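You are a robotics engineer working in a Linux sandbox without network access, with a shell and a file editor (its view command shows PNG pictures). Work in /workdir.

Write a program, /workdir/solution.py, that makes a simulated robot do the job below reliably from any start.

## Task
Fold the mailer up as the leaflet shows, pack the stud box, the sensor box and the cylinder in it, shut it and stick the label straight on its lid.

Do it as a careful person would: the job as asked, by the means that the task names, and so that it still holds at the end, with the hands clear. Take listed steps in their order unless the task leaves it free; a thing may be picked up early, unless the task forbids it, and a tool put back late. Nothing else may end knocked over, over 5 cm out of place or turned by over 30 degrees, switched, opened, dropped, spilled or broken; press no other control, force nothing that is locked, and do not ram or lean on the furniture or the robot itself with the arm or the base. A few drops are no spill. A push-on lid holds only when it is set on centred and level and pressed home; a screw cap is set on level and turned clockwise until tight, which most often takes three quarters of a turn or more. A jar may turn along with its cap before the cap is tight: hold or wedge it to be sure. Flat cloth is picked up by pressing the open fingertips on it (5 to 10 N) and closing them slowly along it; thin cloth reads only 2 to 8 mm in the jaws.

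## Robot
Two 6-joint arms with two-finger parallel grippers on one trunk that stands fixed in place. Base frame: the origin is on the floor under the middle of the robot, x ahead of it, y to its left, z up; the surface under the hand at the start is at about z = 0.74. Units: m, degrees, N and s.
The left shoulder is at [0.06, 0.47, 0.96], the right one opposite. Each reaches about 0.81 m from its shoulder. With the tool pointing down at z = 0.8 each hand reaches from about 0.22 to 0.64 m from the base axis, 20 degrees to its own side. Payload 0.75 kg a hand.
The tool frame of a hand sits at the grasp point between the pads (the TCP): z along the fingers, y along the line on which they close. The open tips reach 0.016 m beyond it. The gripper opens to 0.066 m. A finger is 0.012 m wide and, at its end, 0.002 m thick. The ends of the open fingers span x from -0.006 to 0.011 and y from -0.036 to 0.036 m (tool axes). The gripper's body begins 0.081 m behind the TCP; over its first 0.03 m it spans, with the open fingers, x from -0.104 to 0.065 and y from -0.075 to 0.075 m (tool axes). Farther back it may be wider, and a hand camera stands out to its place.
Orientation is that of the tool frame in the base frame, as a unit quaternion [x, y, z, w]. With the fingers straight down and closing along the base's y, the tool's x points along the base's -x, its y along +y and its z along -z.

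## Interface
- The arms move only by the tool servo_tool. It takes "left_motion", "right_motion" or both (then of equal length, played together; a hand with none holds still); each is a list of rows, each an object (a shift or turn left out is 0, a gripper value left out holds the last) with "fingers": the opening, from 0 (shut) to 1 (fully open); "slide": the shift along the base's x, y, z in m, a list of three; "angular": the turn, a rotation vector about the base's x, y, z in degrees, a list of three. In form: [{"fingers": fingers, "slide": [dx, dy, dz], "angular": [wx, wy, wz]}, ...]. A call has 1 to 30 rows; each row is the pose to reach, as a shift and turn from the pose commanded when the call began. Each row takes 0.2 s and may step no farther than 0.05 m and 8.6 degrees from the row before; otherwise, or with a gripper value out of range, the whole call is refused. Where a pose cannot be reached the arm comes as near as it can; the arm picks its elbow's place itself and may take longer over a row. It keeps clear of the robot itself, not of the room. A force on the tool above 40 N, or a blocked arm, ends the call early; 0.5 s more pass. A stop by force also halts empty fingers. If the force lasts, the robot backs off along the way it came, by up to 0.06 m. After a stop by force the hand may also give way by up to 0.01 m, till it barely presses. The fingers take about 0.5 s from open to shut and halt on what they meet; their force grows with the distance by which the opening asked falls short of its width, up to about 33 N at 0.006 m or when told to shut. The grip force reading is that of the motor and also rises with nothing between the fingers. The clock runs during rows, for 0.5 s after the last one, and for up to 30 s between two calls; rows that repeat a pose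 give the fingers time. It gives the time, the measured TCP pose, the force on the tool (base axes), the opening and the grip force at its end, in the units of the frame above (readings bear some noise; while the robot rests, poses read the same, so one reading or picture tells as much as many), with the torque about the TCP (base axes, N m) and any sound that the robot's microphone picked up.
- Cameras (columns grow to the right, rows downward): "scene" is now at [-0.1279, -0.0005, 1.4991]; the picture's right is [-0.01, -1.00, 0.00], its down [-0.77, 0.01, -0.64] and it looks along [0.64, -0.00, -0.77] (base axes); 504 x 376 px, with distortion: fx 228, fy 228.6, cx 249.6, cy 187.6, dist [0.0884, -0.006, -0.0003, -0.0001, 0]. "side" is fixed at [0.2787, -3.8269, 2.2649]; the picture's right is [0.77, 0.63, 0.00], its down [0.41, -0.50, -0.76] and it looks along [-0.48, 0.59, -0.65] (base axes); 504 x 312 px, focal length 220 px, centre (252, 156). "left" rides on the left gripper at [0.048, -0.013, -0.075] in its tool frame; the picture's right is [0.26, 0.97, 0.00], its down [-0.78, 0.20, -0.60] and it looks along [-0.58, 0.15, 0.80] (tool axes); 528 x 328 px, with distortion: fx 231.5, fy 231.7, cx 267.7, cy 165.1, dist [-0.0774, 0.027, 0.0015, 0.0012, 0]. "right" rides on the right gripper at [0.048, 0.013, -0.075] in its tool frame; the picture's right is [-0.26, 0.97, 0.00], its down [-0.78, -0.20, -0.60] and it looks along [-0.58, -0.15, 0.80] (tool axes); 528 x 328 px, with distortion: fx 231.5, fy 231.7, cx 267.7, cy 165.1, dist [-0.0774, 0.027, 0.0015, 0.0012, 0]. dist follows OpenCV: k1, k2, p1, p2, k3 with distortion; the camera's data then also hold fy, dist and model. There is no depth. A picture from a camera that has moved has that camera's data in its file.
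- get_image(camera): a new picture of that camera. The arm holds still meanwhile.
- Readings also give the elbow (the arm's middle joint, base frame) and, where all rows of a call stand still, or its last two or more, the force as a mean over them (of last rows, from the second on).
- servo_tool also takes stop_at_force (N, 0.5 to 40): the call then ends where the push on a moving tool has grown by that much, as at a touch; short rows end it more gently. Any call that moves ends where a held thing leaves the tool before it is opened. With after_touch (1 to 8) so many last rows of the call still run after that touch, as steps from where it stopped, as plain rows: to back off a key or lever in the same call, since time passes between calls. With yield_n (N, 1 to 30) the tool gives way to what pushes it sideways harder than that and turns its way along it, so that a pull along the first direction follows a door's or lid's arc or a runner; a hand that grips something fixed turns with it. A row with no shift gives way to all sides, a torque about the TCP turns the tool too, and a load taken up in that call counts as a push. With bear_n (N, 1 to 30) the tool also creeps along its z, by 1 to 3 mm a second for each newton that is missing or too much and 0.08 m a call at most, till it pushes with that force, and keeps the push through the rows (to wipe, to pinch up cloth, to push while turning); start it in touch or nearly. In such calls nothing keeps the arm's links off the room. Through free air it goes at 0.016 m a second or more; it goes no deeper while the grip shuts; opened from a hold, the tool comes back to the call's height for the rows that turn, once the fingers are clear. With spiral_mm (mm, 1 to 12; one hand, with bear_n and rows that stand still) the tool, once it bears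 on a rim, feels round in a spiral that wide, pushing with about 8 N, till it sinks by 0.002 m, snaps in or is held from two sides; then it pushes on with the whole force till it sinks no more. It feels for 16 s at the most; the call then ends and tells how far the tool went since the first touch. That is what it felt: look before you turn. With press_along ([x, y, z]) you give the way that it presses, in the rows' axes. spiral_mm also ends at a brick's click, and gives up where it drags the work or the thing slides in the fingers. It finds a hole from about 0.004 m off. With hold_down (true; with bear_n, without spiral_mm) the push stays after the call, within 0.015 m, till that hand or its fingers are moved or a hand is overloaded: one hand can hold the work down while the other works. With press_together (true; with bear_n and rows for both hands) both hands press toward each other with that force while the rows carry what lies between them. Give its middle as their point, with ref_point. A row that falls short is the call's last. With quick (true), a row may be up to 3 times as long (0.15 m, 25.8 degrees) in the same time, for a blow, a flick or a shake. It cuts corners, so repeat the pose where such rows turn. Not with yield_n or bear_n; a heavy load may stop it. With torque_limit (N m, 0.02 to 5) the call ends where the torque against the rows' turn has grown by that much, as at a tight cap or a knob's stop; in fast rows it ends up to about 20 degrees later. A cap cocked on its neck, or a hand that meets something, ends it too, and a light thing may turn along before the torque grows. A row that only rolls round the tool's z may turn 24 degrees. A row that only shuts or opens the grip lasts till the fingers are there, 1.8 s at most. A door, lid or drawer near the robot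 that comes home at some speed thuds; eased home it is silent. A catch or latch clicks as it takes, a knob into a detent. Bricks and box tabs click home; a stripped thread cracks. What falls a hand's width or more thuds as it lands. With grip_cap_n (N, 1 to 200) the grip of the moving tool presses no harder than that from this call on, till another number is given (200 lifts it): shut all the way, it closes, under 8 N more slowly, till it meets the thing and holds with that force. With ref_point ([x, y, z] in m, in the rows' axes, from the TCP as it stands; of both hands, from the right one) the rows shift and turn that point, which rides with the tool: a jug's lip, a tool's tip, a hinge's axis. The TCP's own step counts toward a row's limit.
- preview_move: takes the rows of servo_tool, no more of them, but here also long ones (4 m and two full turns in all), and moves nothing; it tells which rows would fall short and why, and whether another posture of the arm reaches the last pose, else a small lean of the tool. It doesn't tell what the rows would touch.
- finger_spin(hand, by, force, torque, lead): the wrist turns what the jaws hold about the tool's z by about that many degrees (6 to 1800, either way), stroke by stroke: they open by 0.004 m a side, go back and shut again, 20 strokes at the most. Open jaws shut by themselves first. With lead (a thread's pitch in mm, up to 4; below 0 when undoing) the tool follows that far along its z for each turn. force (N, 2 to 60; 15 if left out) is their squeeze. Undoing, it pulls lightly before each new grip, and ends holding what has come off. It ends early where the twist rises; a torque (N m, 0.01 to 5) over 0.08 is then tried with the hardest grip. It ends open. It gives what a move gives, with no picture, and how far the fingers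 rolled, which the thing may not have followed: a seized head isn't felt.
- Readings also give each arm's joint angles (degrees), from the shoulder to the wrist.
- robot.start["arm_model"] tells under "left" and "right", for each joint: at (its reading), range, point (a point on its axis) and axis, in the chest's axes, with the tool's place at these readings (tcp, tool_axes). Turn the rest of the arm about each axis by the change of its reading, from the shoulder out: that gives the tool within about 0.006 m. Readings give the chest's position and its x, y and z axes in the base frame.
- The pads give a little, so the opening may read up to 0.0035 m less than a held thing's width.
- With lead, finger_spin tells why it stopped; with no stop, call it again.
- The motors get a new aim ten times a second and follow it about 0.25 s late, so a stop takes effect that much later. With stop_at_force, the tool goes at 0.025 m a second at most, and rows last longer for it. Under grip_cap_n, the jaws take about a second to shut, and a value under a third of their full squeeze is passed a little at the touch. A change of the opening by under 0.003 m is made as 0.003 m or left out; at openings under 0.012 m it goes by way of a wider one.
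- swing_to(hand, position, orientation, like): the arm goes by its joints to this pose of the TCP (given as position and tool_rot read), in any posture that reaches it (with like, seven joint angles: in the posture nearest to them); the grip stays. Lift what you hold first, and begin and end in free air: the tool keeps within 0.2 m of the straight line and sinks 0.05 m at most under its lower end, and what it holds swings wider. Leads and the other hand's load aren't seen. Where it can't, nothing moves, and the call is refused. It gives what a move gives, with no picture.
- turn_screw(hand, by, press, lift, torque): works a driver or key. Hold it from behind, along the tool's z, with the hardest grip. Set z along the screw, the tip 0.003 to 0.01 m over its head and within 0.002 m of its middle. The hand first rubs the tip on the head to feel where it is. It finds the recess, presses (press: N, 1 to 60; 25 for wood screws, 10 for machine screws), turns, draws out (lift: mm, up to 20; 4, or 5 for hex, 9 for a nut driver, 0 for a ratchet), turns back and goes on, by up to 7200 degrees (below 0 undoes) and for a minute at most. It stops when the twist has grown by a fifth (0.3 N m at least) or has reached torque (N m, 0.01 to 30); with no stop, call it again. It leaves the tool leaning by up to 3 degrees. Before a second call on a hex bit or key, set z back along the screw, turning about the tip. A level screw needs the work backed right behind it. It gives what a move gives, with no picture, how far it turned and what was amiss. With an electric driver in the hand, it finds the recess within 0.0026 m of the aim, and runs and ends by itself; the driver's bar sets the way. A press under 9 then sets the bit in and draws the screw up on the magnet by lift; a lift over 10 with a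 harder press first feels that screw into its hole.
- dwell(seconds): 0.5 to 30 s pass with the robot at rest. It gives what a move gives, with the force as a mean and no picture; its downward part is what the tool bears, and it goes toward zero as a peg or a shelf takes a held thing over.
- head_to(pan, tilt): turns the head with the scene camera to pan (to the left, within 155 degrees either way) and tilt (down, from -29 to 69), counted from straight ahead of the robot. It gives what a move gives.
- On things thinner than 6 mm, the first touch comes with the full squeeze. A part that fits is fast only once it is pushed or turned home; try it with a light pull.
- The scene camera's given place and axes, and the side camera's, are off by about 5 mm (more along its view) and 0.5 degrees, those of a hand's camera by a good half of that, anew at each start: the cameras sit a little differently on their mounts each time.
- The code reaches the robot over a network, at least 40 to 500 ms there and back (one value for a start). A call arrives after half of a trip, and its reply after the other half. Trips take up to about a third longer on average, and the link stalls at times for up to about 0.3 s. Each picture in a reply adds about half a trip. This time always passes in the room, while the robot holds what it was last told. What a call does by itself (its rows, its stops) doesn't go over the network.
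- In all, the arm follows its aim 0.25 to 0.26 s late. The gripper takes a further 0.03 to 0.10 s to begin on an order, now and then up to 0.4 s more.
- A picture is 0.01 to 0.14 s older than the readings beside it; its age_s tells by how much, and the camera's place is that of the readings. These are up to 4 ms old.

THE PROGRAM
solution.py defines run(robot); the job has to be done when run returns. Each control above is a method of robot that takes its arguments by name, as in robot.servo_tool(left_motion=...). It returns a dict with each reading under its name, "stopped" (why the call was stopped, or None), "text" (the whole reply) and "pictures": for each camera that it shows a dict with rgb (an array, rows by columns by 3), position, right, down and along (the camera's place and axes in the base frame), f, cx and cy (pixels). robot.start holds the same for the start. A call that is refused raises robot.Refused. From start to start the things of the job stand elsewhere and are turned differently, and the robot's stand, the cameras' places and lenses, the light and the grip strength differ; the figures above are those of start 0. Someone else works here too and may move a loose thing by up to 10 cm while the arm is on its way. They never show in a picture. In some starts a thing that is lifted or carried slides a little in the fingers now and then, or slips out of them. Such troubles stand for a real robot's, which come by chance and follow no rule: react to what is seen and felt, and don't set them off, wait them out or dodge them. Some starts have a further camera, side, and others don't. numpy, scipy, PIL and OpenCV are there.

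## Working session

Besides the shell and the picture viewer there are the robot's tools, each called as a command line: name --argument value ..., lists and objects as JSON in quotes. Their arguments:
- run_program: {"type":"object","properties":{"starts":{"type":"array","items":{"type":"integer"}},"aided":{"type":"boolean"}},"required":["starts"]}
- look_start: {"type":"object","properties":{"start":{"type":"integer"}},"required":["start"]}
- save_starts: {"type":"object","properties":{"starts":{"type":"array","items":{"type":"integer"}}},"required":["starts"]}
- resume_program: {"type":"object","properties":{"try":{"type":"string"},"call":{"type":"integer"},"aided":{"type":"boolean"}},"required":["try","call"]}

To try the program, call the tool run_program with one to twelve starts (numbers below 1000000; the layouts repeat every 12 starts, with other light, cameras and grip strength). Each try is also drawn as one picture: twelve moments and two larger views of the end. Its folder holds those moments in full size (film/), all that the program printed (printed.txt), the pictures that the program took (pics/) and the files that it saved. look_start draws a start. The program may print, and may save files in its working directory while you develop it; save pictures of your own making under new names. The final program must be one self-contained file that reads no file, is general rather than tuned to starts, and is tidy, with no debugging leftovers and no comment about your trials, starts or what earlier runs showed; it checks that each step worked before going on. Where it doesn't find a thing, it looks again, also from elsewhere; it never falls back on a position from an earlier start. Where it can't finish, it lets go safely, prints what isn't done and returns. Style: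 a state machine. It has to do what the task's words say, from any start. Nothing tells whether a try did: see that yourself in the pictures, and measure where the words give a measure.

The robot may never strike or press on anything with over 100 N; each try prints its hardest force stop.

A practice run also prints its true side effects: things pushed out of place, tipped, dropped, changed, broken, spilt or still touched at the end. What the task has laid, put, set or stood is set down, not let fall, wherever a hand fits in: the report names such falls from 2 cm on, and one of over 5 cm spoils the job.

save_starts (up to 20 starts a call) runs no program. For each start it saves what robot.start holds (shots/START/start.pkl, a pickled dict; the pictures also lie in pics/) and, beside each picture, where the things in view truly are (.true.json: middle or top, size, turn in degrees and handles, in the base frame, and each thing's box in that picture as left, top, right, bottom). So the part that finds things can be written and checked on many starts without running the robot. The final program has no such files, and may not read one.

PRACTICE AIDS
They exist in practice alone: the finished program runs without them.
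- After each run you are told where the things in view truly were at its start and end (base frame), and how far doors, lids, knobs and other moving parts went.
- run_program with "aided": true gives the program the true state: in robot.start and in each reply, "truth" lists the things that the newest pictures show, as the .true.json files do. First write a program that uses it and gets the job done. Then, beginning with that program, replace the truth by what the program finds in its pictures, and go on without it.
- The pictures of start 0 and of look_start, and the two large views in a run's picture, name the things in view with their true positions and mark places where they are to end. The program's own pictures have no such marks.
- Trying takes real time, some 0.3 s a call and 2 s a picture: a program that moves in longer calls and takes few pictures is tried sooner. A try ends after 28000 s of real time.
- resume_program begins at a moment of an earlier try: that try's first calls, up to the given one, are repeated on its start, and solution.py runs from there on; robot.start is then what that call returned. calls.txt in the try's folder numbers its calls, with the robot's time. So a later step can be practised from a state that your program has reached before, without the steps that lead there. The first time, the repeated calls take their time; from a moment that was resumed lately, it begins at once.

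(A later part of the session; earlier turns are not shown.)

run_program --starts '[156,157,158,159,160,161,162,163,164,165,166,167]' --aided true

```text
start 156: the program ran to its end; ended at 1326 s after 700 calls; force stops 0; side effects: none; picture: runs/099_start156/film.png
truly, at the start (base frame, m): mailer middle [0.329, 0.059, 0.741], turned -108.0 degrees; stud box middle [0.405, 0.331, 0.749], turned 165.0 degrees; mailer inside top [0.333, 0.058, 0.743], turned -108.0 degrees; sensor box middle [0.588, 0.24, 0.748], turned -63.0 degrees; cylinder middle [0.439, 0.439, 0.748], turned 104.0 degrees; label middle [0.444, -0.253, 0.815], turned -125.0 degrees; mailer right back ear middle [0.374, -0.082, 0.741], turned to 0.0 degrees (shut 90.0, open 0.0); mailer right outer wall middle [0.289, -0.064, 0.741], turned to -0.0 degrees (shut 90.0, open 0.0); mailer right wall top middle [0.278, -0.098, 0.741], turned to 0.0 degrees (shut 90.0, open 0.0); mailer right inner wall middle [0.267, -0.13, 0.741], turned to 0.0 degrees (shut 90.0, open 0.0); mailer right lid wing middle [0.461, -0.1, 0.741], turned to 0.0 degrees (shut 90.0, open 0.0); mailer back wall middle [0.413, 0.032, 0.741], turned to -0.0 degrees (shut 90.0, open 0.0); mailer right front ear middle [0.209, -0.028, 0.741], turned to -0.0 degrees (shut 90.0, open 0.0); mailer lid middle [0.495, 0.005, 0.741], turned to -0.0 degrees (shut 90.0, open 0.0); mailer front wall middle [0.246, 0.086, 0.741], turned to 0.0 degrees (shut 90.0, open 0.0); mailer left inner wall middle [0.391, 0.249, 0.741], turned to 0.0 degrees (shut 90.0, open 0.0)
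truly, at the end (base frame, m): mailer inside top [0.355, 0.075, 0.743], turned -89.0 degrees; label middle [0.35, 0.054, 0.804], turned -89.0 degrees; mailer left wall top middle [0.35, 0.17, 0.805], turned to 90.1 degrees (shut 90.0, open 0.0); label feeder middle [0.48, -0.279, 0.777], turned -125.0 degrees; mailer left outer wall middle [0.35, 0.173, 0.773], turned to 89.6 degrees (shut 90.0, open 0.0); mailer left inner wall middle [0.35, 0.166, 0.774], turned to 89.3 degrees (shut 90.0, open 0.0); mailer left lid wing middle [0.351, 0.16, 0.779], turned to 95.1 degrees (shut 90.0, open 0.0); orange sensor plug middle [0.531, -0.573, 0.765], turned -90.0 degrees; mailer lid middle [0.351, 0.075, 0.802], turned to 91.5 degrees (shut 90.0, open 0.0); mailer front wall middle [0.294, 0.074, 0.773], turned to 89.4 degrees (shut 90.0, open 0.0); mailer back wall middle [0.407, 0.075, 0.773], turned to 90.9 degrees (shut 90.0, open 0.0); orange sensor plug middle [0.531, -0.727, 0.765], turned -90.0 degrees
truly, parts that move: mailer right back ear turns from 90 (shut) to 0 (open) degrees: 0 at the start, -16.8 to 138.7 on the way, 89.5 at the end; mailer right outer wall turns from 90 (shut) to 0 (open) degrees: -0 at the start, -0.1 to 90.4 on the way, 89.6 at the end; mailer right wall top turns from 90 (shut) to 0 (open) degrees: 0 at the start, -3.5 to 99 on the way, 88.1 at the end; mailer right inner wall turns from 90 (shut) to 0 (open) degrees: 0 at the start, 0 to 109.5 on the way, 91.2 at the end; mailer right lid wing turns from 90 (shut) to 0 (open) degrees: 0 at the start, 0 to 172 on the way, 95.2 at the end; mailer back wall turns from 90 (shut) to 0 (open) degrees: -0 at the start, -0 to 132.3 on the way, 90.9 at the end; mailer right front ear turns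 from 90 (shut) to 0 (open) degrees: -0 at the start, -37.2 to 149.8 on the way, 89.5 at the end; mailer lid turns from 90 (shut) to 0 (open) degrees: -0 at the start, -80.4 to 91.5 on the way, 91.5 at the end
press label@648 finish@690 done@700 t=1326 real=1748

start 157: the program ran to its end; ended at 1337 s after 712 calls; force stops 0; side effects: none; picture: runs/099_start157/film.png
truly, at the start (base frame, m): mailer middle [0.325, 0.04, 0.741], turned -77.0 degrees; stud box middle [0.446, 0.344, 0.749], turned 151.0 degrees; mailer inside top [0.329, 0.041, 0.743], turned -77.0 degrees; sensor box middle [0.436, 0.257, 0.748], turned -176.0 degrees; cylinder middle [0.215, 0.376, 0.748], turned -56.0 degrees; label middle [0.409, -0.29, 0.815], turned -105.0 degrees; mailer left lid wing middle [0.47, 0.187, 0.741], turned to 0.0 degrees (shut 90.0, open 0.0); mailer left back ear middle [0.382, 0.176, 0.741], turned to 0.0 degrees (shut 90.0, open 0.0); mailer left inner wall middle [0.279, 0.233, 0.741], turned to 0.0 degrees (shut 90.0, open 0.0); mailer right front ear middle [0.268, -0.097, 0.741], turned to -0.0 degrees (shut 90.0, open 0.0); mailer right outer wall middle [0.355, -0.087, 0.741], turned to -0.0 degrees (shut 90.0, open 0.0); mailer left wall top middle [0.287, 0.2, 0.741], turned to 0.0 degrees (shut 90.0, open 0.0); mailer front wall middle [0.239, 0.019, 0.741], turned to 0.0 degrees (shut 90.0, open 0.0); mailer right wall top middle [0.363, -0.121, 0.741], turned to 0.0 degrees (shut 90.0, open 0.0); mailer left outer wall middle [0.295, 0.166, 0.741], turned to -0.0 degrees (shut 90.0, open 0.0); mailer right inner wall middle [0.37, -0.154, 0.741], turned to 0.0 degrees (shut 90.0, open 0.0)
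truly, at the end (base frame, m): mailer middle [0.35, 0.089, 0.741], turned -96.0 degrees; mailer inside top [0.354, 0.089, 0.743], turned -96.0 degrees; label middle [0.349, 0.066, 0.804], turned -98.0 degrees; label feeder middle [0.452, -0.301, 0.777], turned -105.0 degrees; mailer left wall top middle [0.36, 0.184, 0.805], turned to 89.5 degrees (shut 90.0, open 0.0); mailer left outer wall middle [0.361, 0.187, 0.773], turned to 89.6 degrees (shut 90.0, open 0.0); mailer left lid wing middle [0.36, 0.173, 0.779], turned to 95.1 degrees (shut 90.0, open 0.0); orange sensor plug middle [0.481, -0.627, 0.765], turned -90.0 degrees; orange sensor plug middle [0.481, -0.673, 0.765], turned -90.0 degrees; mailer lid middle [0.351, 0.089, 0.802], turned to 91.5 degrees (shut 90.0, open 0.0); mailer front wall middle [0.294, 0.095, 0.773], turned to 89.4 degrees (shut 90.0, open 0.0); yellow sensor lead middle [0.567, -0.6, 0.754]; orange sensor plug middle [0.481, -0.727, 0.765], turned -90.0 degrees; mailer back wall middle [0.406, 0.083, 0.773], turned to 90.9 degrees (shut 90.0, open 0.0)
truly, parts that move: mailer left lid wing turns from 90 (shut) to 0 (open) degrees: 0 at the start, -15.4 to 172 on the way, 95.1 at the end; mailer left back ear turns from 90 (shut) to 0 (open) degrees: 0 at the start, -18.2 to 143.5 on the way, 89.5 at the end; mailer left inner wall turns from 90 (shut) to 0 (open) degrees: 0 at the start, 0 to 110.1 on the way, 89.9 at the end; mailer right front ear turns from 90 (shut) to 0 (open) degrees: -0 at the start, -30.9 to 147.7 on the way, 89.5 at the end; mailer right outer wall turns from 90 (shut) to 0 (open) degrees: -0 at the start, -0.3 to 90.4 on the way, 89.6 at the end; mailer left wall top turns from 90 (shut) to 0 (open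) degrees: 0 at the start, -2.5 to 95 on the way, 89.5 at the end; mailer front wall turns from 90 (shut) to 0 (open) degrees: 0 at the start, 0 to 149.2 on the way, 89.4 at the end; mailer right wall top turns from 90 (shut) to 0 (open) degrees: 0 at the start, -3.6 to 99.1 on the way, 84 at the end
@506 pack: a move was cut short (out of reach)
press label@661 finish@702 done@712 t=1337 real=1677

start 158: the program ran to its end; ended at 399 s after 294 calls; force stops 0; side effects: none; picture: runs/099_start158/film.png
truly, at the start (base frame, m): mailer middle [0.291, 0.009, 0.741], turned -95.0 degrees; stud box middle [0.233, 0.347, 0.749], turned -79.0 degrees; mailer inside top [0.295, 0.008, 0.743], turned -95.0 degrees; sensor box middle [0.373, 0.317, 0.748], turned -90.0 degrees; cylinder middle [0.52, 0.319, 0.748], turned 50.0 degrees; label middle [0.449, -0.286, 0.815], turned -99.0 degrees; mailer left inner wall middle [0.31, 0.207, 0.741], turned to 0.0 degrees (shut 90.0, open 0.0); mailer back wall middle [0.379, 0.0, 0.741], turned to -0.0 degrees (shut 90.0, open 0.0); mailer front wall middle [0.204, 0.017, 0.741], turned to 0.0 degrees (shut 90.0, open 0.0); mailer left wall top middle [0.307, 0.173, 0.741], turned to 0.0 degrees (shut 90.0, open 0.0); mailer right outer wall middle [0.279, -0.121, 0.741], turned to -0.0 degrees (shut 90.0, open 0.0); mailer left back ear middle [0.389, 0.12, 0.741], turned to 0.0 degrees (shut 90.0, open 0.0); mailer right back ear middle [0.366, -0.119, 0.741], turned to 0.0 degrees (shut 90.0, open 0.0); mailer right front ear middle [0.193, -0.103, 0.741], turned to -0.0 degrees (shut 90.0, open 0.0); mailer left outer wall middle [0.303, 0.138, 0.741], turned to -0.0 degrees (shut 90.0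, open 0.0); mailer right wall top middle [0.276, -0.155, 0.741], turned to 0.0 degrees (shut 90.0, open 0.0)
truly, at the end (base frame, m): mailer middle [0.291, 0.009, 0.741], turned -95.0 degrees; stud box middle [0.213, 0.258, 0.749], turned -80.0 degrees; mailer inside top [0.295, 0.008, 0.743], turned -95.0 degrees; sensor box middle [0.382, 0.398, 0.748], turned -90.0 degrees; cylinder middle [0.562, 0.317, 0.748], turned 52.0 degrees; label middle [0.449, -0.286, 0.815], turned -99.0 degrees; mailer left inner wall middle [0.31, 0.207, 0.741], turned to 0.0 degrees (shut 90.0, open 0.0); label feeder middle [0.493, -0.294, 0.777], turned -99.0 degrees; mailer right inner wall middle [0.272, -0.189, 0.741], turned to 0.0 degrees (shut 90.0, open 0.0); mailer left wall top middle [0.307, 0.173, 0.741], turned to 0.0 degrees (shut 90.0, open 0.0); orange sensor plug middle [0.531, -0.573, 0.765], turned -90.0 degrees; mailer right wall top middle [0.276, -0.155, 0.741], turned to 0.0 degrees (shut 90.0, open 0.0); mailer left outer wall middle [0.303, 0.138, 0.741], turned to -0.0 degrees (shut 90.0, open 0.0); mailer left front ear middle [0.216, 0.136, 0.741], turned to -0.0 degrees (shut 90.0, open 0.0); mailer right outer wall middle [0.279, -0.121, 0.741], turned to -0.0 degrees (shut 90.0, open 0.0); mailer right back ear middle [0.366, -0.119, 0.741], turned to 0.0 degrees (shut 90.0, open 0.0)
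truly, parts that move: mailer left inner wall turns from 90 (shut) to 0 (open) degrees: 0 at the start, 0 to 0 on the way, 0 at the end; mailer back wall turns from 90 (shut) to 0 (open) degrees: -0 at the start, -0 to -0 on the way, -0 at the end; mailer front wall turns from 90 (shut) to 0 (open) degrees: 0 at the start, 0 to 0 on the way, 0 at the end; mailer left wall top turns from 90 (shut) to 0 (open) degrees: 0 at the start, 0 to 0 on the way, 0 at the end; mailer right outer wall turns from 90 (shut) to 0 (open) degrees: -0 at the start, -0 to -0 on the way, -0 at the end; mailer left back ear turns from 90 (shut) to 0 (open) degrees: 0 at the start, 0 to 0 on the way, 0 at the end; mailer right back ear turns from 90 (shut) to 0 (open) degrees: 0 at the start, 0 to 0 on the way, 0 at the end; mailer right front ear turns from 90 (shut) to 0 (open) degrees: -0 at the start, -0 to -0 on the way, -0 at the end
@101 make room: the stud box is out of reach
@138 make room: the stud box is out of reach
@175 make room: the stud box is out of reach
@212 make room: the stud box is out of reach
@249 make room: the stud box is out of reach
@286 make room: the stud box is out of reach
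@294 not done: the mailer is not folded up; the stud box is not packed; the sensor box is not packed; the cylinder 
make room@223 make room@260 done@294 t=399 real=550

start 159: the program ran to its end; ended at 1219 s after 687 calls; force stops 0; side effects: none; picture: runs/099_start159/film.png
truly, at the start (base frame, m): mailer middle [0.295, 0.027, 0.741], turned -82.0 degrees; stud box middle [0.332, 0.475, 0.749], turned 17.0 degrees; mailer inside top [0.299, 0.028, 0.743], turned -82.0 degrees; sensor box middle [0.39, 0.316, 0.748], turned 6.0 degrees; cylinder middle [0.604, 0.239, 0.748], turned -170.0 degrees; label middle [0.482, -0.27, 0.815], turned -108.0 degrees; mailer back wall middle [0.382, 0.04, 0.741], turned to -0.0 degrees (shut 90.0, open 0.0); mailer right back ear middle [0.398, -0.079, 0.741], turned to 0.0 degrees (shut 90.0, open 0.0); mailer right outer wall middle [0.314, -0.101, 0.741], turned to -0.0 degrees (shut 90.0, open 0.0); mailer right wall top middle [0.319, -0.136, 0.741], turned to 0.0 degrees (shut 90.0, open 0.0); mailer right lid wing middle [0.484, -0.056, 0.741], turned to 0.0 degrees (shut 90.0, open 0.0); mailer lid middle [0.467, 0.053, 0.741], turned to -0.0 degrees (shut 90.0, open 0.0); mailer right inner wall middle [0.324, -0.17, 0.741], turned to 0.0 degrees (shut 90.0, open 0.0); mailer right front ear middle [0.227, -0.104, 0.741], turned to -0.0 degrees (shut 90.0, open 0.0); mailer front wall middle [0.208, 0.014, 0.741], turned to 0.0 degrees (shut 90.0, open 0.0); mailer left back ear middle [0.363, 0.159, 0.741], turned to 0.0 degrees (shut 90.0, open 0.0)
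truly, at the end (base frame, m): mailer middle [0.351, 0.09, 0.741], turned -90.0 degrees; mailer inside top [0.355, 0.09, 0.743], turned -90.0 degrees; label middle [0.349, 0.068, 0.804], turned -91.0 degrees; mailer left wall top middle [0.351, 0.185, 0.804], turned to 90.8 degrees (shut 90.0, open 0.0); mailer left outer wall middle [0.351, 0.189, 0.773], turned to 89.6 degrees (shut 90.0, open 0.0); mailer left lid wing middle [0.352, 0.175, 0.779], turned to 95.4 degrees (shut 90.0, open 0.0); label feeder middle [0.525, -0.283, 0.777], turned -108.0 degrees; orange sensor plug middle [0.531, -0.573, 0.765], turned -90.0 degrees; mailer lid middle [0.352, 0.09, 0.802], turned to 91.5 degrees (shut 90.0, open 0.0); mailer front wall middle [0.294, 0.09, 0.773], turned to 89.4 degrees (shut 90.0, open 0.0); mailer back wall middle [0.407, 0.09, 0.773], turned to 90.9 degrees (shut 90.0, open 0.0)
truly, parts that move: mailer back wall turns from 90 (shut) to 0 (open) degrees: -0 at the start, -0 to 132 on the way, 90.9 at the end; mailer right back ear turns from 90 (shut) to 0 (open) degrees: 0 at the start, -27.8 to 140.6 on the way, 89.5 at the end; mailer right outer wall turns from 90 (shut) to 0 (open) degrees: -0 at the start, -0 to 90.4 on the way, 89.6 at the end; mailer right wall top turns from 90 (shut) to 0 (open) degrees: 0 at the start, -3.6 to 98.9 on the way, 92.2 at the end; mailer right lid wing turns from 90 (shut) to 0 (open) degrees: 0 at the start, -2.5 to 172 on the way, 95.8 at the end; mailer lid turns from 90 (shut) to 0 (open) degrees: -0 at the start, -82.8 to 91.5 on the way, 91.5 at the end; mailer right inner wall turns from 90 (shut) to 0 (open) degrees: 0 at the start, -0.2 to 109.3 on the way, 87.1 at the end; mailer right front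 ear turns from 90 (shut) to 0 (open) degrees: -0 at the start, -39.7 to 149.4 on the way, 89.5 at the end
press label@633 finish@675 done@687 t=1219 real=1551

start 160: the program ran to its end; ended at 1511 s after 725 calls; force stops 0; side effects: none; picture: runs/099_start160/film.png
truly, at the start (base frame, m): mailer middle [0.293, 0.146, 0.741], turned -59.0 degrees; stud box middle [0.257, 0.369, 0.749], turned -54.0 degrees; mailer inside top [0.296, 0.148, 0.743], turned -59.0 degrees; sensor box middle [0.321, 0.484, 0.748], turned 52.0 degrees; cylinder middle [0.541, 0.376, 0.748], turned -81.0 degrees; label middle [0.262, -0.262, 0.815], turned -103.0 degrees; mailer right front ear middle [0.28, -0.001, 0.741], turned to -0.0 degrees (shut 90.0, open 0.0); mailer right outer wall middle [0.359, 0.034, 0.741], turned to -0.0 degrees (shut 90.0, open 0.0); mailer right wall top middle [0.377, 0.004, 0.741], turned to 0.0 degrees (shut 90.0, open 0.0); mailer front wall middle [0.217, 0.101, 0.741], turned to 0.0 degrees (shut 90.0, open 0.0); mailer right inner wall middle [0.395, -0.025, 0.741], turned to 0.0 degrees (shut 90.0, open 0.0); mailer right back ear middle [0.428, 0.087, 0.741], turned to 0.0 degrees (shut 90.0, open 0.0); mailer back wall middle [0.368, 0.191, 0.741], turned to -0.0 degrees (shut 90.0, open 0.0); mailer right lid wing middle [0.499, 0.141, 0.741], turned to 0.0 degrees (shut 90.0, open 0.0); mailer left outer wall middle [0.226, 0.258, 0.741], turned to -0.0 degrees (shut 90.0, open 0.0); mailer lid middle [0.442, 0.235, 0.741], turned to -0.0 degrees (shut 90.0, open 0.0)
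truly, at the end (base frame, m): mailer middle [0.355, 0.07, 0.741], turned -91.0 degrees; mailer inside top [0.359, 0.07, 0.743], turned -91.0 degrees; label middle [0.355, 0.052, 0.804], turned -90.0 degrees; label feeder middle [0.305, -0.273, 0.777], turned -103.0 degrees; mailer left wall top middle [0.356, 0.165, 0.804], turned to 90.5 degrees (shut 90.0, open 0.0); orange sensor plug middle [0.531, -0.523, 0.765], turned -90.0 degrees; mailer left outer wall middle [0.356, 0.168, 0.773], turned to 89.6 degrees (shut 90.0, open 0.0); mailer left lid wing middle [0.357, 0.154, 0.779], turned to 95.7 degrees (shut 90.0, open 0.0); orange sensor plug middle [0.531, -0.577, 0.765], turned -90.0 degrees; mailer lid middle [0.355, 0.07, 0.802], turned to 91.5 degrees (shut 90.0, open 0.0); mailer front wall middle [0.298, 0.07, 0.773], turned to 89.4 degrees (shut 90.0, open 0.0); yellow sensor lead middle [0.617, -0.55, 0.754]; mailer back wall middle [0.411, 0.069, 0.773], turned to 90.9 degrees (shut 90.0, open 0.0); orange sensor plug middle [0.531, -0.723, 0.765], turned -90.0 degrees
truly, parts that move: mailer right front ear turns from 90 (shut) to 0 (open) degrees: -0 at the start, -34.8 to 150.9 on the way, 89.5 at the end; mailer right outer wall turns from 90 (shut) to 0 (open) degrees: -0 at the start, -0.2 to 90.4 on the way, 89.6 at the end; mailer right wall top turns from 90 (shut) to 0 (open) degrees: 0 at the start, 0 to 99.4 on the way, 93 at the end; mailer front wall turns from 90 (shut) to 0 (open) degrees: 0 at the start, 0 to 150.1 on the way, 89.4 at the end; mailer right inner wall turns from 90 (shut) to 0 (open) degrees: 0 at the start, -0.6 to 108.7 on the way, 86.3 at the end; mailer right back ear turns from 90 (shut) to 0 (open) degrees: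 0 at the start, -20.9 to 138.7 on the way, 89.5 at the end; mailer back wall turns from 90 (shut) to 0 (open) degrees: -0 at the start, -0 to 129 on the way, 90.9 at the end; mailer right lid wing turns from 90 (shut) to 0 (open) degrees: 0 at the start, 0 to 172 on the way, 95.6 at the end
press label@669 finish@715 done@725 t=1511 real=1931

start 161: the program ran to its end; ended at 1260 s after 616 calls; force stops 0; side effects: none; picture: runs/099_start161/film.png
truly, at the start (base frame, m): mailer middle [0.357, 0.131, 0.741], turned -115.0 degrees; stud box middle [0.568, 0.302, 0.749], turned 151.0 degrees; mailer inside top [0.361, 0.129, 0.743], turned -115.0 degrees; sensor box middle [0.306, 0.442, 0.748], turned 177.0 degrees; cylinder middle [0.535, 0.471, 0.748], turned -60.0 degrees; label middle [0.393, -0.263, 0.815], turned -88.0 degrees; mailer right outer wall middle [0.302, 0.013, 0.741], turned to -0.0 degrees (shut 90.0, open 0.0); mailer right wall top middle [0.287, -0.018, 0.741], turned to 0.0 degrees (shut 90.0, open 0.0); mailer right front ear middle [0.228, 0.059, 0.741], turned to -0.0 degrees (shut 90.0, open 0.0); mailer right inner wall middle [0.273, -0.049, 0.741], turned to 0.0 degrees (shut 90.0, open 0.0); mailer right back ear middle [0.385, -0.014, 0.741], turned to 0.0 degrees (shut 90.0, open 0.0); mailer front wall middle [0.278, 0.168, 0.741], turned to 0.0 degrees (shut 90.0, open 0.0); mailer back wall middle [0.437, 0.094, 0.741], turned to -0.0 degrees (shut 90.0, open 0.0); mailer right lid wing middle [0.469, -0.043, 0.741], turned to 0.0 degrees (shut 90.0, open 0.0); mailer lid middle [0.515, 0.057, 0.741], turned to -0.0 degrees (shut 90.0, open 0.0); mailer left front ear middle [0.33, 0.277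, 0.741], turned to -0.0 degrees (shut 90.0, open 0.0)
truly, at the end (base frame, m): label middle [0.337, 0.057, 0.804], turned -95.0 degrees; mailer left wall top middle [0.348, 0.171, 0.805], turned to 90.4 degrees (shut 90.0, open 0.0); label feeder middle [0.438, -0.261, 0.777], turned -88.0 degrees; mailer left outer wall middle [0.348, 0.174, 0.773], turned to 89.6 degrees (shut 90.0, open 0.0); mailer left inner wall middle [0.347, 0.167, 0.773], turned to 89.0 degrees (shut 90.0, open 0.0); mailer left lid wing middle [0.348, 0.161, 0.779], turned to 93.8 degrees (shut 90.0, open 0.0); orange sensor plug middle [0.581, -0.523, 0.765], turned -90.0 degrees; mailer lid middle [0.34, 0.076, 0.802], turned to 91.5 degrees (shut 90.0, open 0.0); orange sensor plug middle [0.581, -0.577, 0.765], turned -90.0 degrees; mailer front wall middle [0.283, 0.081, 0.773], turned to 89.5 degrees (shut 90.0, open 0.0); orange sensor plug middle [0.581, -0.623, 0.765], turned -90.0 degrees; mailer back wall middle [0.396, 0.071, 0.773], turned to 90.9 degrees (shut 90.0, open 0.0)
truly, parts that move: mailer right outer wall turns from 90 (shut) to 0 (open) degrees: -0 at the start, -0 to 90.4 on the way, 89.6 at the end; mailer right wall top turns from 90 (shut) to 0 (open) degrees: 0 at the start, -0.1 to 99.5 on the way, 84.7 at the end; mailer right front ear turns from 90 (shut) to 0 (open) degrees: -0 at the start, -36.5 to 149 on the way, 89.5 at the end; mailer right inner wall turns from 90 (shut) to 0 (open) degrees: 0 at the start, -4.2 to 109.8 on the way, 94.6 at the end; mailer right back ear turns from 90 (shut) to 0 (open) degrees: 0 at the start, -22.5 to 139.3 on the way, 89.5 at the end; mailer front wall turns from 90 (shut) to 0 (open) degrees: 0 at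 the start, 0 to 150.5 on the way, 89.5 at the end; mailer back wall turns from 90 (shut) to 0 (open) degrees: -0 at the start, -0 to 134.1 on the way, 90.9 at the end; mailer right lid wing turns from 90 (shut) to 0 (open) degrees: 0 at the start, -1.3 to 172 on the way, 95.8 at the end
press label@564 finish@606 done@616 t=1260 real=1577

start 162: the program ran to its end; ended at 1434 s after 719 calls; force stops 0; side effects: none; picture: runs/099_start162/film.png
truly, at the start (base frame, m): mailer middle [0.353, 0.106, 0.741], turned -125.0 degrees; stud box middle [0.276, 0.437, 0.749], turned -68.0 degrees; mailer inside top [0.356, 0.104, 0.743], turned -125.0 degrees; sensor box middle [0.507, 0.457, 0.748], turned -5.0 degrees; cylinder middle [0.37, 0.335, 0.748], turned 152.0 degrees; label middle [0.529, -0.299, 0.815], turned -53.0 degrees; mailer right outer wall middle [0.278, -0.001, 0.741], turned to -0.0 degrees (shut 90.0, open 0.0); mailer right wall top middle [0.258, -0.03, 0.741], turned to 0.0 degrees (shut 90.0, open 0.0); mailer right front ear middle [0.213, 0.057, 0.741], turned to -0.0 degrees (shut 90.0, open 0.0); mailer right back ear middle [0.355, -0.042, 0.741], turned to 0.0 degrees (shut 90.0, open 0.0); mailer right inner wall middle [0.239, -0.058, 0.741], turned to 0.0 degrees (shut 90.0, open 0.0); mailer front wall middle [0.28, 0.156, 0.741], turned to 0.0 degrees (shut 90.0, open 0.0); mailer back wall middle [0.425, 0.056, 0.741], turned to -0.0 degrees (shut 90.0, open 0.0); mailer right lid wing middle [0.433, -0.084, 0.741], turned to 0.0 degrees (shut 90.0, open 0.0); mailer lid middle [0.496, 0.006, 0.741], turned to -0.0 degrees (shut 90.0, open 0.0); mailer left outer wall middle [0.427, 0.213, 0.741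], turned to -0.0 degrees (shut 90.0, open 0.0)
truly, at the end (base frame, m): mailer inside top [0.387, 0.083, 0.743], turned -90.0 degrees; label middle [0.379, 0.061, 0.804], turned -90.0 degrees; mailer left wall top middle [0.383, 0.178, 0.804], turned to 90.9 degrees (shut 90.0, open 0.0); mailer left outer wall middle [0.383, 0.181, 0.773], turned to 89.6 degrees (shut 90.0, open 0.0); mailer left inner wall middle [0.383, 0.174, 0.773], turned to 88.4 degrees (shut 90.0, open 0.0); mailer left lid wing middle [0.384, 0.168, 0.779], turned to 95.5 degrees (shut 90.0, open 0.0); orange sensor plug middle [0.532, -0.573, 0.765], turned -90.0 degrees; label feeder middle [0.565, -0.273, 0.777], turned -53.0 degrees; mailer lid middle [0.384, 0.083, 0.802], turned to 91.5 degrees (shut 90.0, open 0.0); mailer front wall middle [0.326, 0.083, 0.773], turned to 89.4 degrees (shut 90.0, open 0.0); mailer back wall middle [0.439, 0.083, 0.773], turned to 90.9 degrees (shut 90.0, open 0.0)
truly, parts that move: mailer right outer wall turns from 90 (shut) to 0 (open) degrees: -0 at the start, -0.1 to 90.4 on the way, 89.6 at the end; mailer right wall top turns from 90 (shut) to 0 (open) degrees: 0 at the start, -3.6 to 99 on the way, 90.4 at the end; mailer right front ear turns from 90 (shut) to 0 (open) degrees: -0 at the start, -29.4 to 147.1 on the way, 89.5 at the end; mailer right back ear turns from 90 (shut) to 0 (open) degrees: 0 at the start, -25.1 to 139 on the way, 89.5 at the end; mailer right inner wall turns from 90 (shut) to 0 (open) degrees: 0 at the start, 0 to 105.6 on the way, 88.9 at the end; mailer front wall turns from 90 (shut) to 0 (open) degrees: 0 at the start, 0 to 148.9 on the way, 89.4 at the end; mailer back wall turns from 90 (shut) to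 0 (open) degrees: -0 at the start, -0 to 132.1 on the way, 90.9 at the end; mailer right lid wing turns from 90 (shut) to 0 (open) degrees: 0 at the start, -8 to 172 on the way, 95.7 at the end
@626 lay label: a move was cut short (out of reach)
press label@663 finish@707 done@719 t=1434 real=1743

start 163: the program ran to its end; ended at 1198 s after 630 calls; force stops 0; side effects: none; picture: runs/099_start163/film.png
truly, at the start (base frame, m): mailer middle [0.318, 0.062, 0.741], turned -108.0 degrees; stud box middle [0.356, 0.418, 0.749], turned 167.0 degrees; mailer inside top [0.322, 0.06, 0.743], turned -108.0 degrees; sensor box middle [0.47, 0.433, 0.748], turned -75.0 degrees; cylinder middle [0.462, 0.315, 0.748], turned 156.0 degrees; label middle [0.329, -0.281, 0.815], turned -82.0 degrees; mailer right outer wall middle [0.279, -0.062, 0.741], turned to -0.0 degrees (shut 90.0, open 0.0); mailer front wall middle [0.234, 0.088, 0.741], turned to 0.0 degrees (shut 90.0, open 0.0); mailer back wall middle [0.402, 0.035, 0.741], turned to -0.0 degrees (shut 90.0, open 0.0); mailer right wall top middle [0.268, -0.096, 0.741], turned to 0.0 degrees (shut 90.0, open 0.0); mailer right back ear middle [0.364, -0.079, 0.741], turned to 0.0 degrees (shut 90.0, open 0.0); mailer right inner wall middle [0.258, -0.128, 0.741], turned to 0.0 degrees (shut 90.0, open 0.0); mailer left outer wall middle [0.357, 0.185, 0.741], turned to -0.0 degrees (shut 90.0, open 0.0); mailer lid middle [0.484, 0.009, 0.741], turned to -0.0 degrees (shut 90.0, open 0.0); mailer right lid wing middle [0.451, -0.096, 0.741], turned to 0.0 degrees (shut 90.0, open 0.0); mailer left front ear middle [0.272, 0.202, 0.741], turned to -0.0 degrees (shut 90.0,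 open 0.0)
truly, at the end (base frame, m): mailer middle [0.348, 0.082, 0.741], turned -91.0 degrees; mailer inside top [0.352, 0.082, 0.743], turned -91.0 degrees; label middle [0.343, 0.061, 0.804], turned -91.0 degrees; label feeder middle [0.374, -0.275, 0.777], turned -82.0 degrees; mailer left wall top middle [0.35, 0.177, 0.805], turned to 89.9 degrees (shut 90.0, open 0.0); mailer left outer wall middle [0.35, 0.18, 0.773], turned to 89.6 degrees (shut 90.0, open 0.0); orange sensor plug middle [0.532, -0.523, 0.765], turned -90.0 degrees; mailer left lid wing middle [0.351, 0.166, 0.779], turned to 95.8 degrees (shut 90.0, open 0.0); orange sensor plug middle [0.532, -0.577, 0.765], turned -90.0 degrees; mailer lid middle [0.349, 0.082, 0.802], turned to 91.5 degrees (shut 90.0, open 0.0); mailer front wall middle [0.292, 0.082, 0.773], turned to 89.4 degrees (shut 90.0, open 0.0); yellow sensor lead middle [0.617, -0.55, 0.754]; mailer back wall middle [0.404, 0.081, 0.773], turned to 90.9 degrees (shut 90.0, open 0.0); orange sensor plug middle [0.532, -0.723, 0.765], turned -90.0 degrees
truly, parts that move: mailer right outer wall turns from 90 (shut) to 0 (open) degrees: -0 at the start, -0 to 90.4 on the way, 89.6 at the end; mailer front wall turns from 90 (shut) to 0 (open) degrees: 0 at the start, 0 to 149.2 on the way, 89.4 at the end; mailer back wall turns from 90 (shut) to 0 (open) degrees: -0 at the start, -0 to 132.7 on the way, 90.9 at the end; mailer right wall top turns from 90 (shut) to 0 (open) degrees: 0 at the start, -3.8 to 99.1 on the way, 91.4 at the end; mailer right back ear turns from 90 (shut) to 0 (open) degrees: 0 at the start, -18.5 to 137.8 on the way, 89.5 at the end; mailer right inner wall turns from 90 (shut) to 0 (open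) degrees: 0 at the start, -0.1 to 109.7 on the way, 88 at the end; mailer left outer wall turns from 90 (shut) to 0 (open) degrees: -0 at the start, -0 to 93.9 on the way, 89.6 at the end; mailer lid turns from 90 (shut) to 0 (open) degrees: -0 at the start, -80.2 to 91.5 on the way, 91.5 at the end
press label@581 finish@620 done@630 t=1198 real=1508

start 164: the program ran to its end; ended at 1105 s after 622 calls; force stops 0; side effects: none; picture: runs/099_start164/film.png
truly, at the start (base frame, m): mailer middle [0.322, 0.077, 0.741], turned -45.0 degrees; stud box middle [0.286, 0.408, 0.749], turned -96.0 degrees; mailer inside top [0.324, 0.079, 0.743], turned -45.0 degrees; sensor box middle [0.374, 0.439, 0.748], turned 115.0 degrees; cylinder middle [0.496, 0.471, 0.748], turned -9.0 degrees; label middle [0.491, -0.303, 0.815], turned -74.0 degrees; mailer front wall middle [0.26, 0.014, 0.741], turned to 0.0 degrees (shut 90.0, open 0.0); mailer right front ear middle [0.346, -0.069, 0.741], turned to -0.0 degrees (shut 90.0, open 0.0); mailer right outer wall middle [0.414, -0.015, 0.741], turned to -0.0 degrees (shut 90.0, open 0.0); mailer back wall middle [0.384, 0.139, 0.741], turned to -0.0 degrees (shut 90.0, open 0.0); mailer left outer wall middle [0.229, 0.168, 0.741], turned to -0.0 degrees (shut 90.0, open 0.0); mailer right wall top middle [0.439, -0.039, 0.741], turned to 0.0 degrees (shut 90.0, open 0.0); mailer right back ear middle [0.468, 0.054, 0.741], turned to 0.0 degrees (shut 90.0, open 0.0); mailer left back ear middle [0.297, 0.223, 0.741], turned to 0.0 degrees (shut 90.0, open 0.0); mailer right inner wall middle [0.463, -0.063, 0.741], turned to 0.0 degrees (shut 90.0, open 0.0); mailer left inner wall middle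 [0.18, 0.217, 0.741], turned to 0.0 degrees (shut 90.0, open 0.0)
truly, at the end (base frame, m): mailer inside top [0.356, 0.072, 0.743], turned -90.0 degrees; label middle [0.351, 0.05, 0.804], turned -90.0 degrees; mailer left wall top middle [0.353, 0.167, 0.805], turned to 89.4 degrees (shut 90.0, open 0.0); mailer left outer wall middle [0.353, 0.17, 0.773], turned to 89.6 degrees (shut 90.0, open 0.0); mailer left inner wall middle [0.353, 0.163, 0.774], turned to 89.9 degrees (shut 90.0, open 0.0); mailer left lid wing middle [0.354, 0.157, 0.779], turned to 95.3 degrees (shut 90.0, open 0.0); orange sensor plug middle [0.531, -0.573, 0.765], turned -90.0 degrees; label feeder middle [0.534, -0.291, 0.777], turned -74.0 degrees; mailer lid middle [0.353, 0.072, 0.802], turned to 91.5 degrees (shut 90.0, open 0.0); mailer front wall middle [0.295, 0.072, 0.773], turned to 89.4 degrees (shut 90.0, open 0.0); mailer back wall middle [0.408, 0.071, 0.773], turned to 90.9 degrees (shut 90.0, open 0.0)
truly, parts that move: mailer front wall turns from 90 (shut) to 0 (open) degrees: 0 at the start, 0 to 152 on the way, 89.4 at the end; mailer right front ear turns from 90 (shut) to 0 (open) degrees: -0 at the start, -42 to 149.6 on the way, 89.5 at the end; mailer right outer wall turns from 90 (shut) to 0 (open) degrees: -0 at the start, -0.1 to 90.4 on the way, 89.6 at the end; mailer back wall turns from 90 (shut) to 0 (open) degrees: -0 at the start, -0 to 131.9 on the way, 90.9 at the end; mailer left outer wall turns from 90 (shut) to 0 (open) degrees: -0 at the start, -0 to 92.9 on the way, 89.6 at the end; mailer right wall top turns from 90 (shut) to 0 (open) degrees: 0 at the start, -3.6 to 98.9 on the way, 89.4 at the end; mailer right back ear turns from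 90 (shut) to 0 (open) degrees: 0 at the start, -51.4 to 143.7 on the way, 89.5 at the end; mailer left back ear turns from 90 (shut) to 0 (open) degrees: 0 at the start, -51.4 to 141.7 on the way, 89.5 at the end
press label@569 finish@612 done@622 t=1105 real=1390

start 165: the program ran to its end; ended at 1320 s after 670 calls; force stops 0; side effects: none; picture: runs/099_start165/film.png
truly, at the start (base frame, m): mailer middle [0.34, 0.113, 0.741], turned -105.0 degrees; stud box middle [0.487, 0.424, 0.749], turned -35.0 degrees; mailer inside top [0.343, 0.112, 0.743], turned -105.0 degrees; sensor box middle [0.281, 0.397, 0.748], turned -134.0 degrees; cylinder middle [0.52, 0.246, 0.748], turned -135.0 degrees; label middle [0.311, -0.324, 0.815], turned -88.0 degrees; mailer left inner wall middle [0.392, 0.305, 0.741], turned to 0.0 degrees (shut 90.0, open 0.0); mailer left wall top middle [0.383, 0.272, 0.741], turned to 0.0 degrees (shut 90.0, open 0.0); mailer left front ear middle [0.287, 0.252, 0.741], turned to -0.0 degrees (shut 90.0, open 0.0); mailer right outer wall middle [0.305, -0.012, 0.741], turned to -0.0 degrees (shut 90.0, open 0.0); mailer right wall top middle [0.296, -0.046, 0.741], turned to 0.0 degrees (shut 90.0, open 0.0); mailer right inner wall middle [0.287, -0.079, 0.741], turned to 0.0 degrees (shut 90.0, open 0.0); mailer left outer wall middle [0.374, 0.239, 0.741], turned to -0.0 degrees (shut 90.0, open 0.0); mailer right front ear middle [0.224, 0.02, 0.741], turned to -0.0 degrees (shut 90.0, open 0.0); mailer right back ear middle [0.392, -0.025, 0.741], turned to 0.0 degrees (shut 90.0, open 0.0); mailer front wall middle [0.255, 0.136, 0.741], turned to 0.0 degrees (shut 90.0, open 0.0)
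truly, at the end (base frame, m): mailer middle [0.352, 0.08, 0.741], turned -89.0 degrees; mailer inside top [0.356, 0.08, 0.743], turned -89.0 degrees; label middle [0.35, 0.058, 0.804], turned -90.0 degrees; label feeder middle [0.356, -0.323, 0.777], turned -89.0 degrees; mailer left wall top middle [0.351, 0.175, 0.804], turned to 90.7 degrees (shut 90.0, open 0.0); mailer left outer wall middle [0.351, 0.179, 0.773], turned to 89.6 degrees (shut 90.0, open 0.0); mailer left inner wall middle [0.351, 0.171, 0.773], turned to 88.6 degrees (shut 90.0, open 0.0); mailer left lid wing middle [0.352, 0.164, 0.779], turned to 96.3 degrees (shut 90.0, open 0.0); orange sensor plug middle [0.532, -0.573, 0.765], turned -90.0 degrees; mailer lid middle [0.352, 0.08, 0.802], turned to 91.5 degrees (shut 90.0, open 0.0); mailer front wall middle [0.295, 0.079, 0.773], turned to 89.4 degrees (shut 90.0, open 0.0); mailer back wall middle [0.408, 0.081, 0.773], turned to 90.9 degrees (shut 90.0, open 0.0)
truly, parts that move: mailer left inner wall turns from 90 (shut) to 0 (open) degrees: 0 at the start, 0 to 110 on the way, 88.6 at the end; mailer left wall top turns from 90 (shut) to 0 (open) degrees: 0 at the start, -3.4 to 98.5 on the way, 90.7 at the end; mailer left front ear turns from 90 (shut) to 0 (open) degrees: -0 at the start, -31.4 to 152.3 on the way, 89.5 at the end; mailer right outer wall turns from 90 (shut) to 0 (open) degrees: -0 at the start, -0.1 to 90.4 on the way, 89.6 at the end; mailer right wall top turns from 90 (shut) to 0 (open) degrees: 0 at the start, -3.8 to 98.3 on the way, 90.5 at the end; mailer right inner wall turns from 90 (shut) to 0 (open) degrees: 0 at the start, -0.1 to 108.9 on the way, 88.8 at the end; mailer left outer wall turns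 from 90 (shut) to 0 (open) degrees: -0 at the start, -0 to 92.9 on the way, 89.6 at the end; mailer right front ear turns from 90 (shut) to 0 (open) degrees: -0 at the start, -31.4 to 149.6 on the way, 89.5 at the end
press label@618 finish@660 done@670 t=1320 real=1637

start 166: the program ran to its end; ended at 1115 s after 662 calls; force stops 0; side effects: none; picture: runs/099_start166/film.png
truly, at the start (base frame, m): mailer middle [0.317, 0.01, 0.741], turned -98.0 degrees; stud box middle [0.335, 0.349, 0.749], turned -84.0 degrees; mailer inside top [0.321, 0.01, 0.743], turned -98.0 degrees; sensor box middle [0.548, 0.226, 0.748], turned 166.0 degrees; cylinder middle [0.428, 0.443, 0.748], turned 1.0 degrees; label middle [0.412, -0.266, 0.815], turned -126.0 degrees; mailer back wall middle [0.404, -0.002, 0.741], turned to -0.0 degrees (shut 90.0, open 0.0); mailer right back ear middle [0.386, -0.121, 0.741], turned to 0.0 degrees (shut 90.0, open 0.0); mailer right outer wall middle [0.299, -0.118, 0.741], turned to -0.0 degrees (shut 90.0, open 0.0); mailer left inner wall middle [0.344, 0.208, 0.741], turned to 0.0 degrees (shut 90.0, open 0.0); mailer right wall top middle [0.294, -0.153, 0.741], turned to 0.0 degrees (shut 90.0, open 0.0); mailer front wall middle [0.23, 0.023, 0.741], turned to 0.0 degrees (shut 90.0, open 0.0); mailer right front ear middle [0.214, -0.096, 0.741], turned to -0.0 degrees (shut 90.0, open 0.0); mailer lid middle [0.489, -0.014, 0.741], turned to -0.0 degrees (shut 90.0, open 0.0); mailer right lid wing middle [0.474, -0.123, 0.741], turned to 0.0 degrees (shut 90.0, open 0.0); mailer right inner wall middle [0.289, -0.187, 0.741], turned to 0.0 degrees (shut 90.0, open 0.0)
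truly, at the end (base frame, m): label middle [0.351, 0.048, 0.804], turned -92.0 degrees; label feeder middle [0.449, -0.292, 0.777], turned -126.0 degrees; mailer left wall top middle [0.355, 0.167, 0.804], turned to 91.7 degrees (shut 90.0, open 0.0); mailer left outer wall middle [0.355, 0.17, 0.773], turned to 89.6 degrees (shut 90.0, open 0.0); mailer left inner wall middle [0.355, 0.163, 0.773], turned to 87.6 degrees (shut 90.0, open 0.0); mailer left lid wing middle [0.357, 0.157, 0.779], turned to 94.5 degrees (shut 90.0, open 0.0); orange sensor plug middle [0.531, -0.573, 0.765], turned -90.0 degrees; mailer lid middle [0.355, 0.072, 0.802], turned to 91.5 degrees (shut 90.0, open 0.0); mailer front wall middle [0.297, 0.072, 0.773], turned to 89.4 degrees (shut 90.0, open 0.0); mailer back wall middle [0.41, 0.071, 0.773], turned to 90.9 degrees (shut 90.0, open 0.0)
truly, parts that move: mailer back wall turns from 90 (shut) to 0 (open) degrees: -0 at the start, -0 to 132.7 on the way, 90.9 at the end; mailer right back ear turns from 90 (shut) to 0 (open) degrees: 0 at the start, -18.7 to 139.8 on the way, 89.5 at the end; mailer right outer wall turns from 90 (shut) to 0 (open) degrees: -0 at the start, -0.2 to 90.4 on the way, 89.6 at the end; mailer left inner wall turns from 90 (shut) to 0 (open) degrees: 0 at the start, -3.6 to 110 on the way, 87.6 at the end; mailer right wall top turns from 90 (shut) to 0 (open) degrees: 0 at the start, 0 to 99.4 on the way, 91.7 at the end; mailer front wall turns from 90 (shut) to 0 (open) degrees: 0 at the start, 0 to 152.2 on the way, 89.4 at the end; mailer right front ear turns from 90 (shut) to 0 (open) degrees: -0 at the start, -43.1 to 151.6 on the way, 89.5 at the end; mailer lid turns from 90 (shut) to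 0 (open) degrees: -0 at the start, -79.1 to 91.5 on the way, 91.5 at the end
press label@609 finish@650 done@662 t=1115 real=1478

start 167: the program ran to its end; ended at 1213 s after 668 calls; force stops 0; side effects: none; picture: runs/099_start167/film.png
truly, at the start (base frame, m): mailer middle [0.307, 0.045, 0.741], turned -88.0 degrees; stud box middle [0.276, 0.355, 0.749], turned -68.0 degrees; mailer inside top [0.311, 0.045, 0.743], turned -88.0 degrees; sensor box middle [0.373, 0.356, 0.748], turned -68.0 degrees; cylinder middle [0.478, 0.301, 0.748], turned -88.0 degrees; label middle [0.282, -0.276, 0.815], turned -82.0 degrees; mailer back wall middle [0.396, 0.047, 0.741], turned to -0.0 degrees (shut 90.0, open 0.0); mailer right back ear middle [0.397, -0.073, 0.741], turned to 0.0 degrees (shut 90.0, open 0.0); mailer right outer wall middle [0.311, -0.085, 0.741], turned to -0.0 degrees (shut 90.0, open 0.0); mailer right wall top middle [0.312, -0.12, 0.741], turned to 0.0 degrees (shut 90.0, open 0.0); mailer lid middle [0.482, 0.05, 0.741], turned to -0.0 degrees (shut 90.0, open 0.0); mailer front wall middle [0.22, 0.042, 0.741], turned to 0.0 degrees (shut 90.0, open 0.0); mailer right lid wing middle [0.485, -0.061, 0.741], turned to 0.0 degrees (shut 90.0, open 0.0); mailer right front ear middle [0.224, -0.078, 0.741], turned to -0.0 degrees (shut 90.0, open 0.0); mailer right inner wall middle [0.313, -0.154, 0.741], turned to 0.0 degrees (shut 90.0, open 0.0); mailer left back ear middle [0.391, 0.167, 0.741], turned to 0.0 degrees (shut 90.0, open 0.0)
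truly, at the end (base frame, m): label middle [0.345, 0.058, 0.804], turned -92.0 degrees; label feeder middle [0.327, -0.27, 0.777], turned -82.0 degrees; mailer left wall top middle [0.353, 0.173, 0.804], turned to 90.4 degrees (shut 90.0, open 0.0); mailer left outer wall middle [0.353, 0.177, 0.773], turned to 89.6 degrees (shut 90.0, open 0.0); mailer left inner wall middle [0.353, 0.17, 0.773], turned to 88.9 degrees (shut 90.0, open 0.0); mailer left lid wing middle [0.354, 0.163, 0.779], turned to 95.4 degrees (shut 90.0, open 0.0); orange sensor plug middle [0.532, -0.573, 0.765], turned -90.0 degrees; mailer lid middle [0.35, 0.078, 0.802], turned to 91.5 degrees (shut 90.0, open 0.0); mailer front wall middle [0.293, 0.08, 0.773], turned to 89.4 degrees (shut 90.0, open 0.0); mailer back wall middle [0.405, 0.076, 0.773], turned to 90.9 degrees (shut 90.0, open 0.0)
truly, parts that move: mailer back wall turns from 90 (shut) to 0 (open) degrees: -0 at the start, -0 to 133.4 on the way, 90.9 at the end; mailer right back ear turns from 90 (shut) to 0 (open) degrees: 0 at the start, -42 to 142.3 on the way, 89.5 at the end; mailer right outer wall turns from 90 (shut) to 0 (open) degrees: -0 at the start, -0 to 90.4 on the way, 89.6 at the end; mailer right wall top turns from 90 (shut) to 0 (open) degrees: 0 at the start, 0 to 99.3 on the way, 90.7 at the end; mailer lid turns from 90 (shut) to 0 (open) degrees: -0 at the start, -87.2 to 91.5 on the way, 91.5 at the end; mailer front wall turns from 90 (shut) to 0 (open) degrees: 0 at the start, 0 to 150 on the way, 89.4 at the end; mailer right lid wing turns from 90 (shut) to 0 (open) degrees: 0 at the start, -5.1 to 172 on the way, 95.5 at the end; mailer right front ear turns from 90 (shut) to 0 (open)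 degrees: -0 at the start, -34.4 to 149.8 on the way, 89.5 at the end
press label@618 finish@658 done@668 t=1213 real=1534
```

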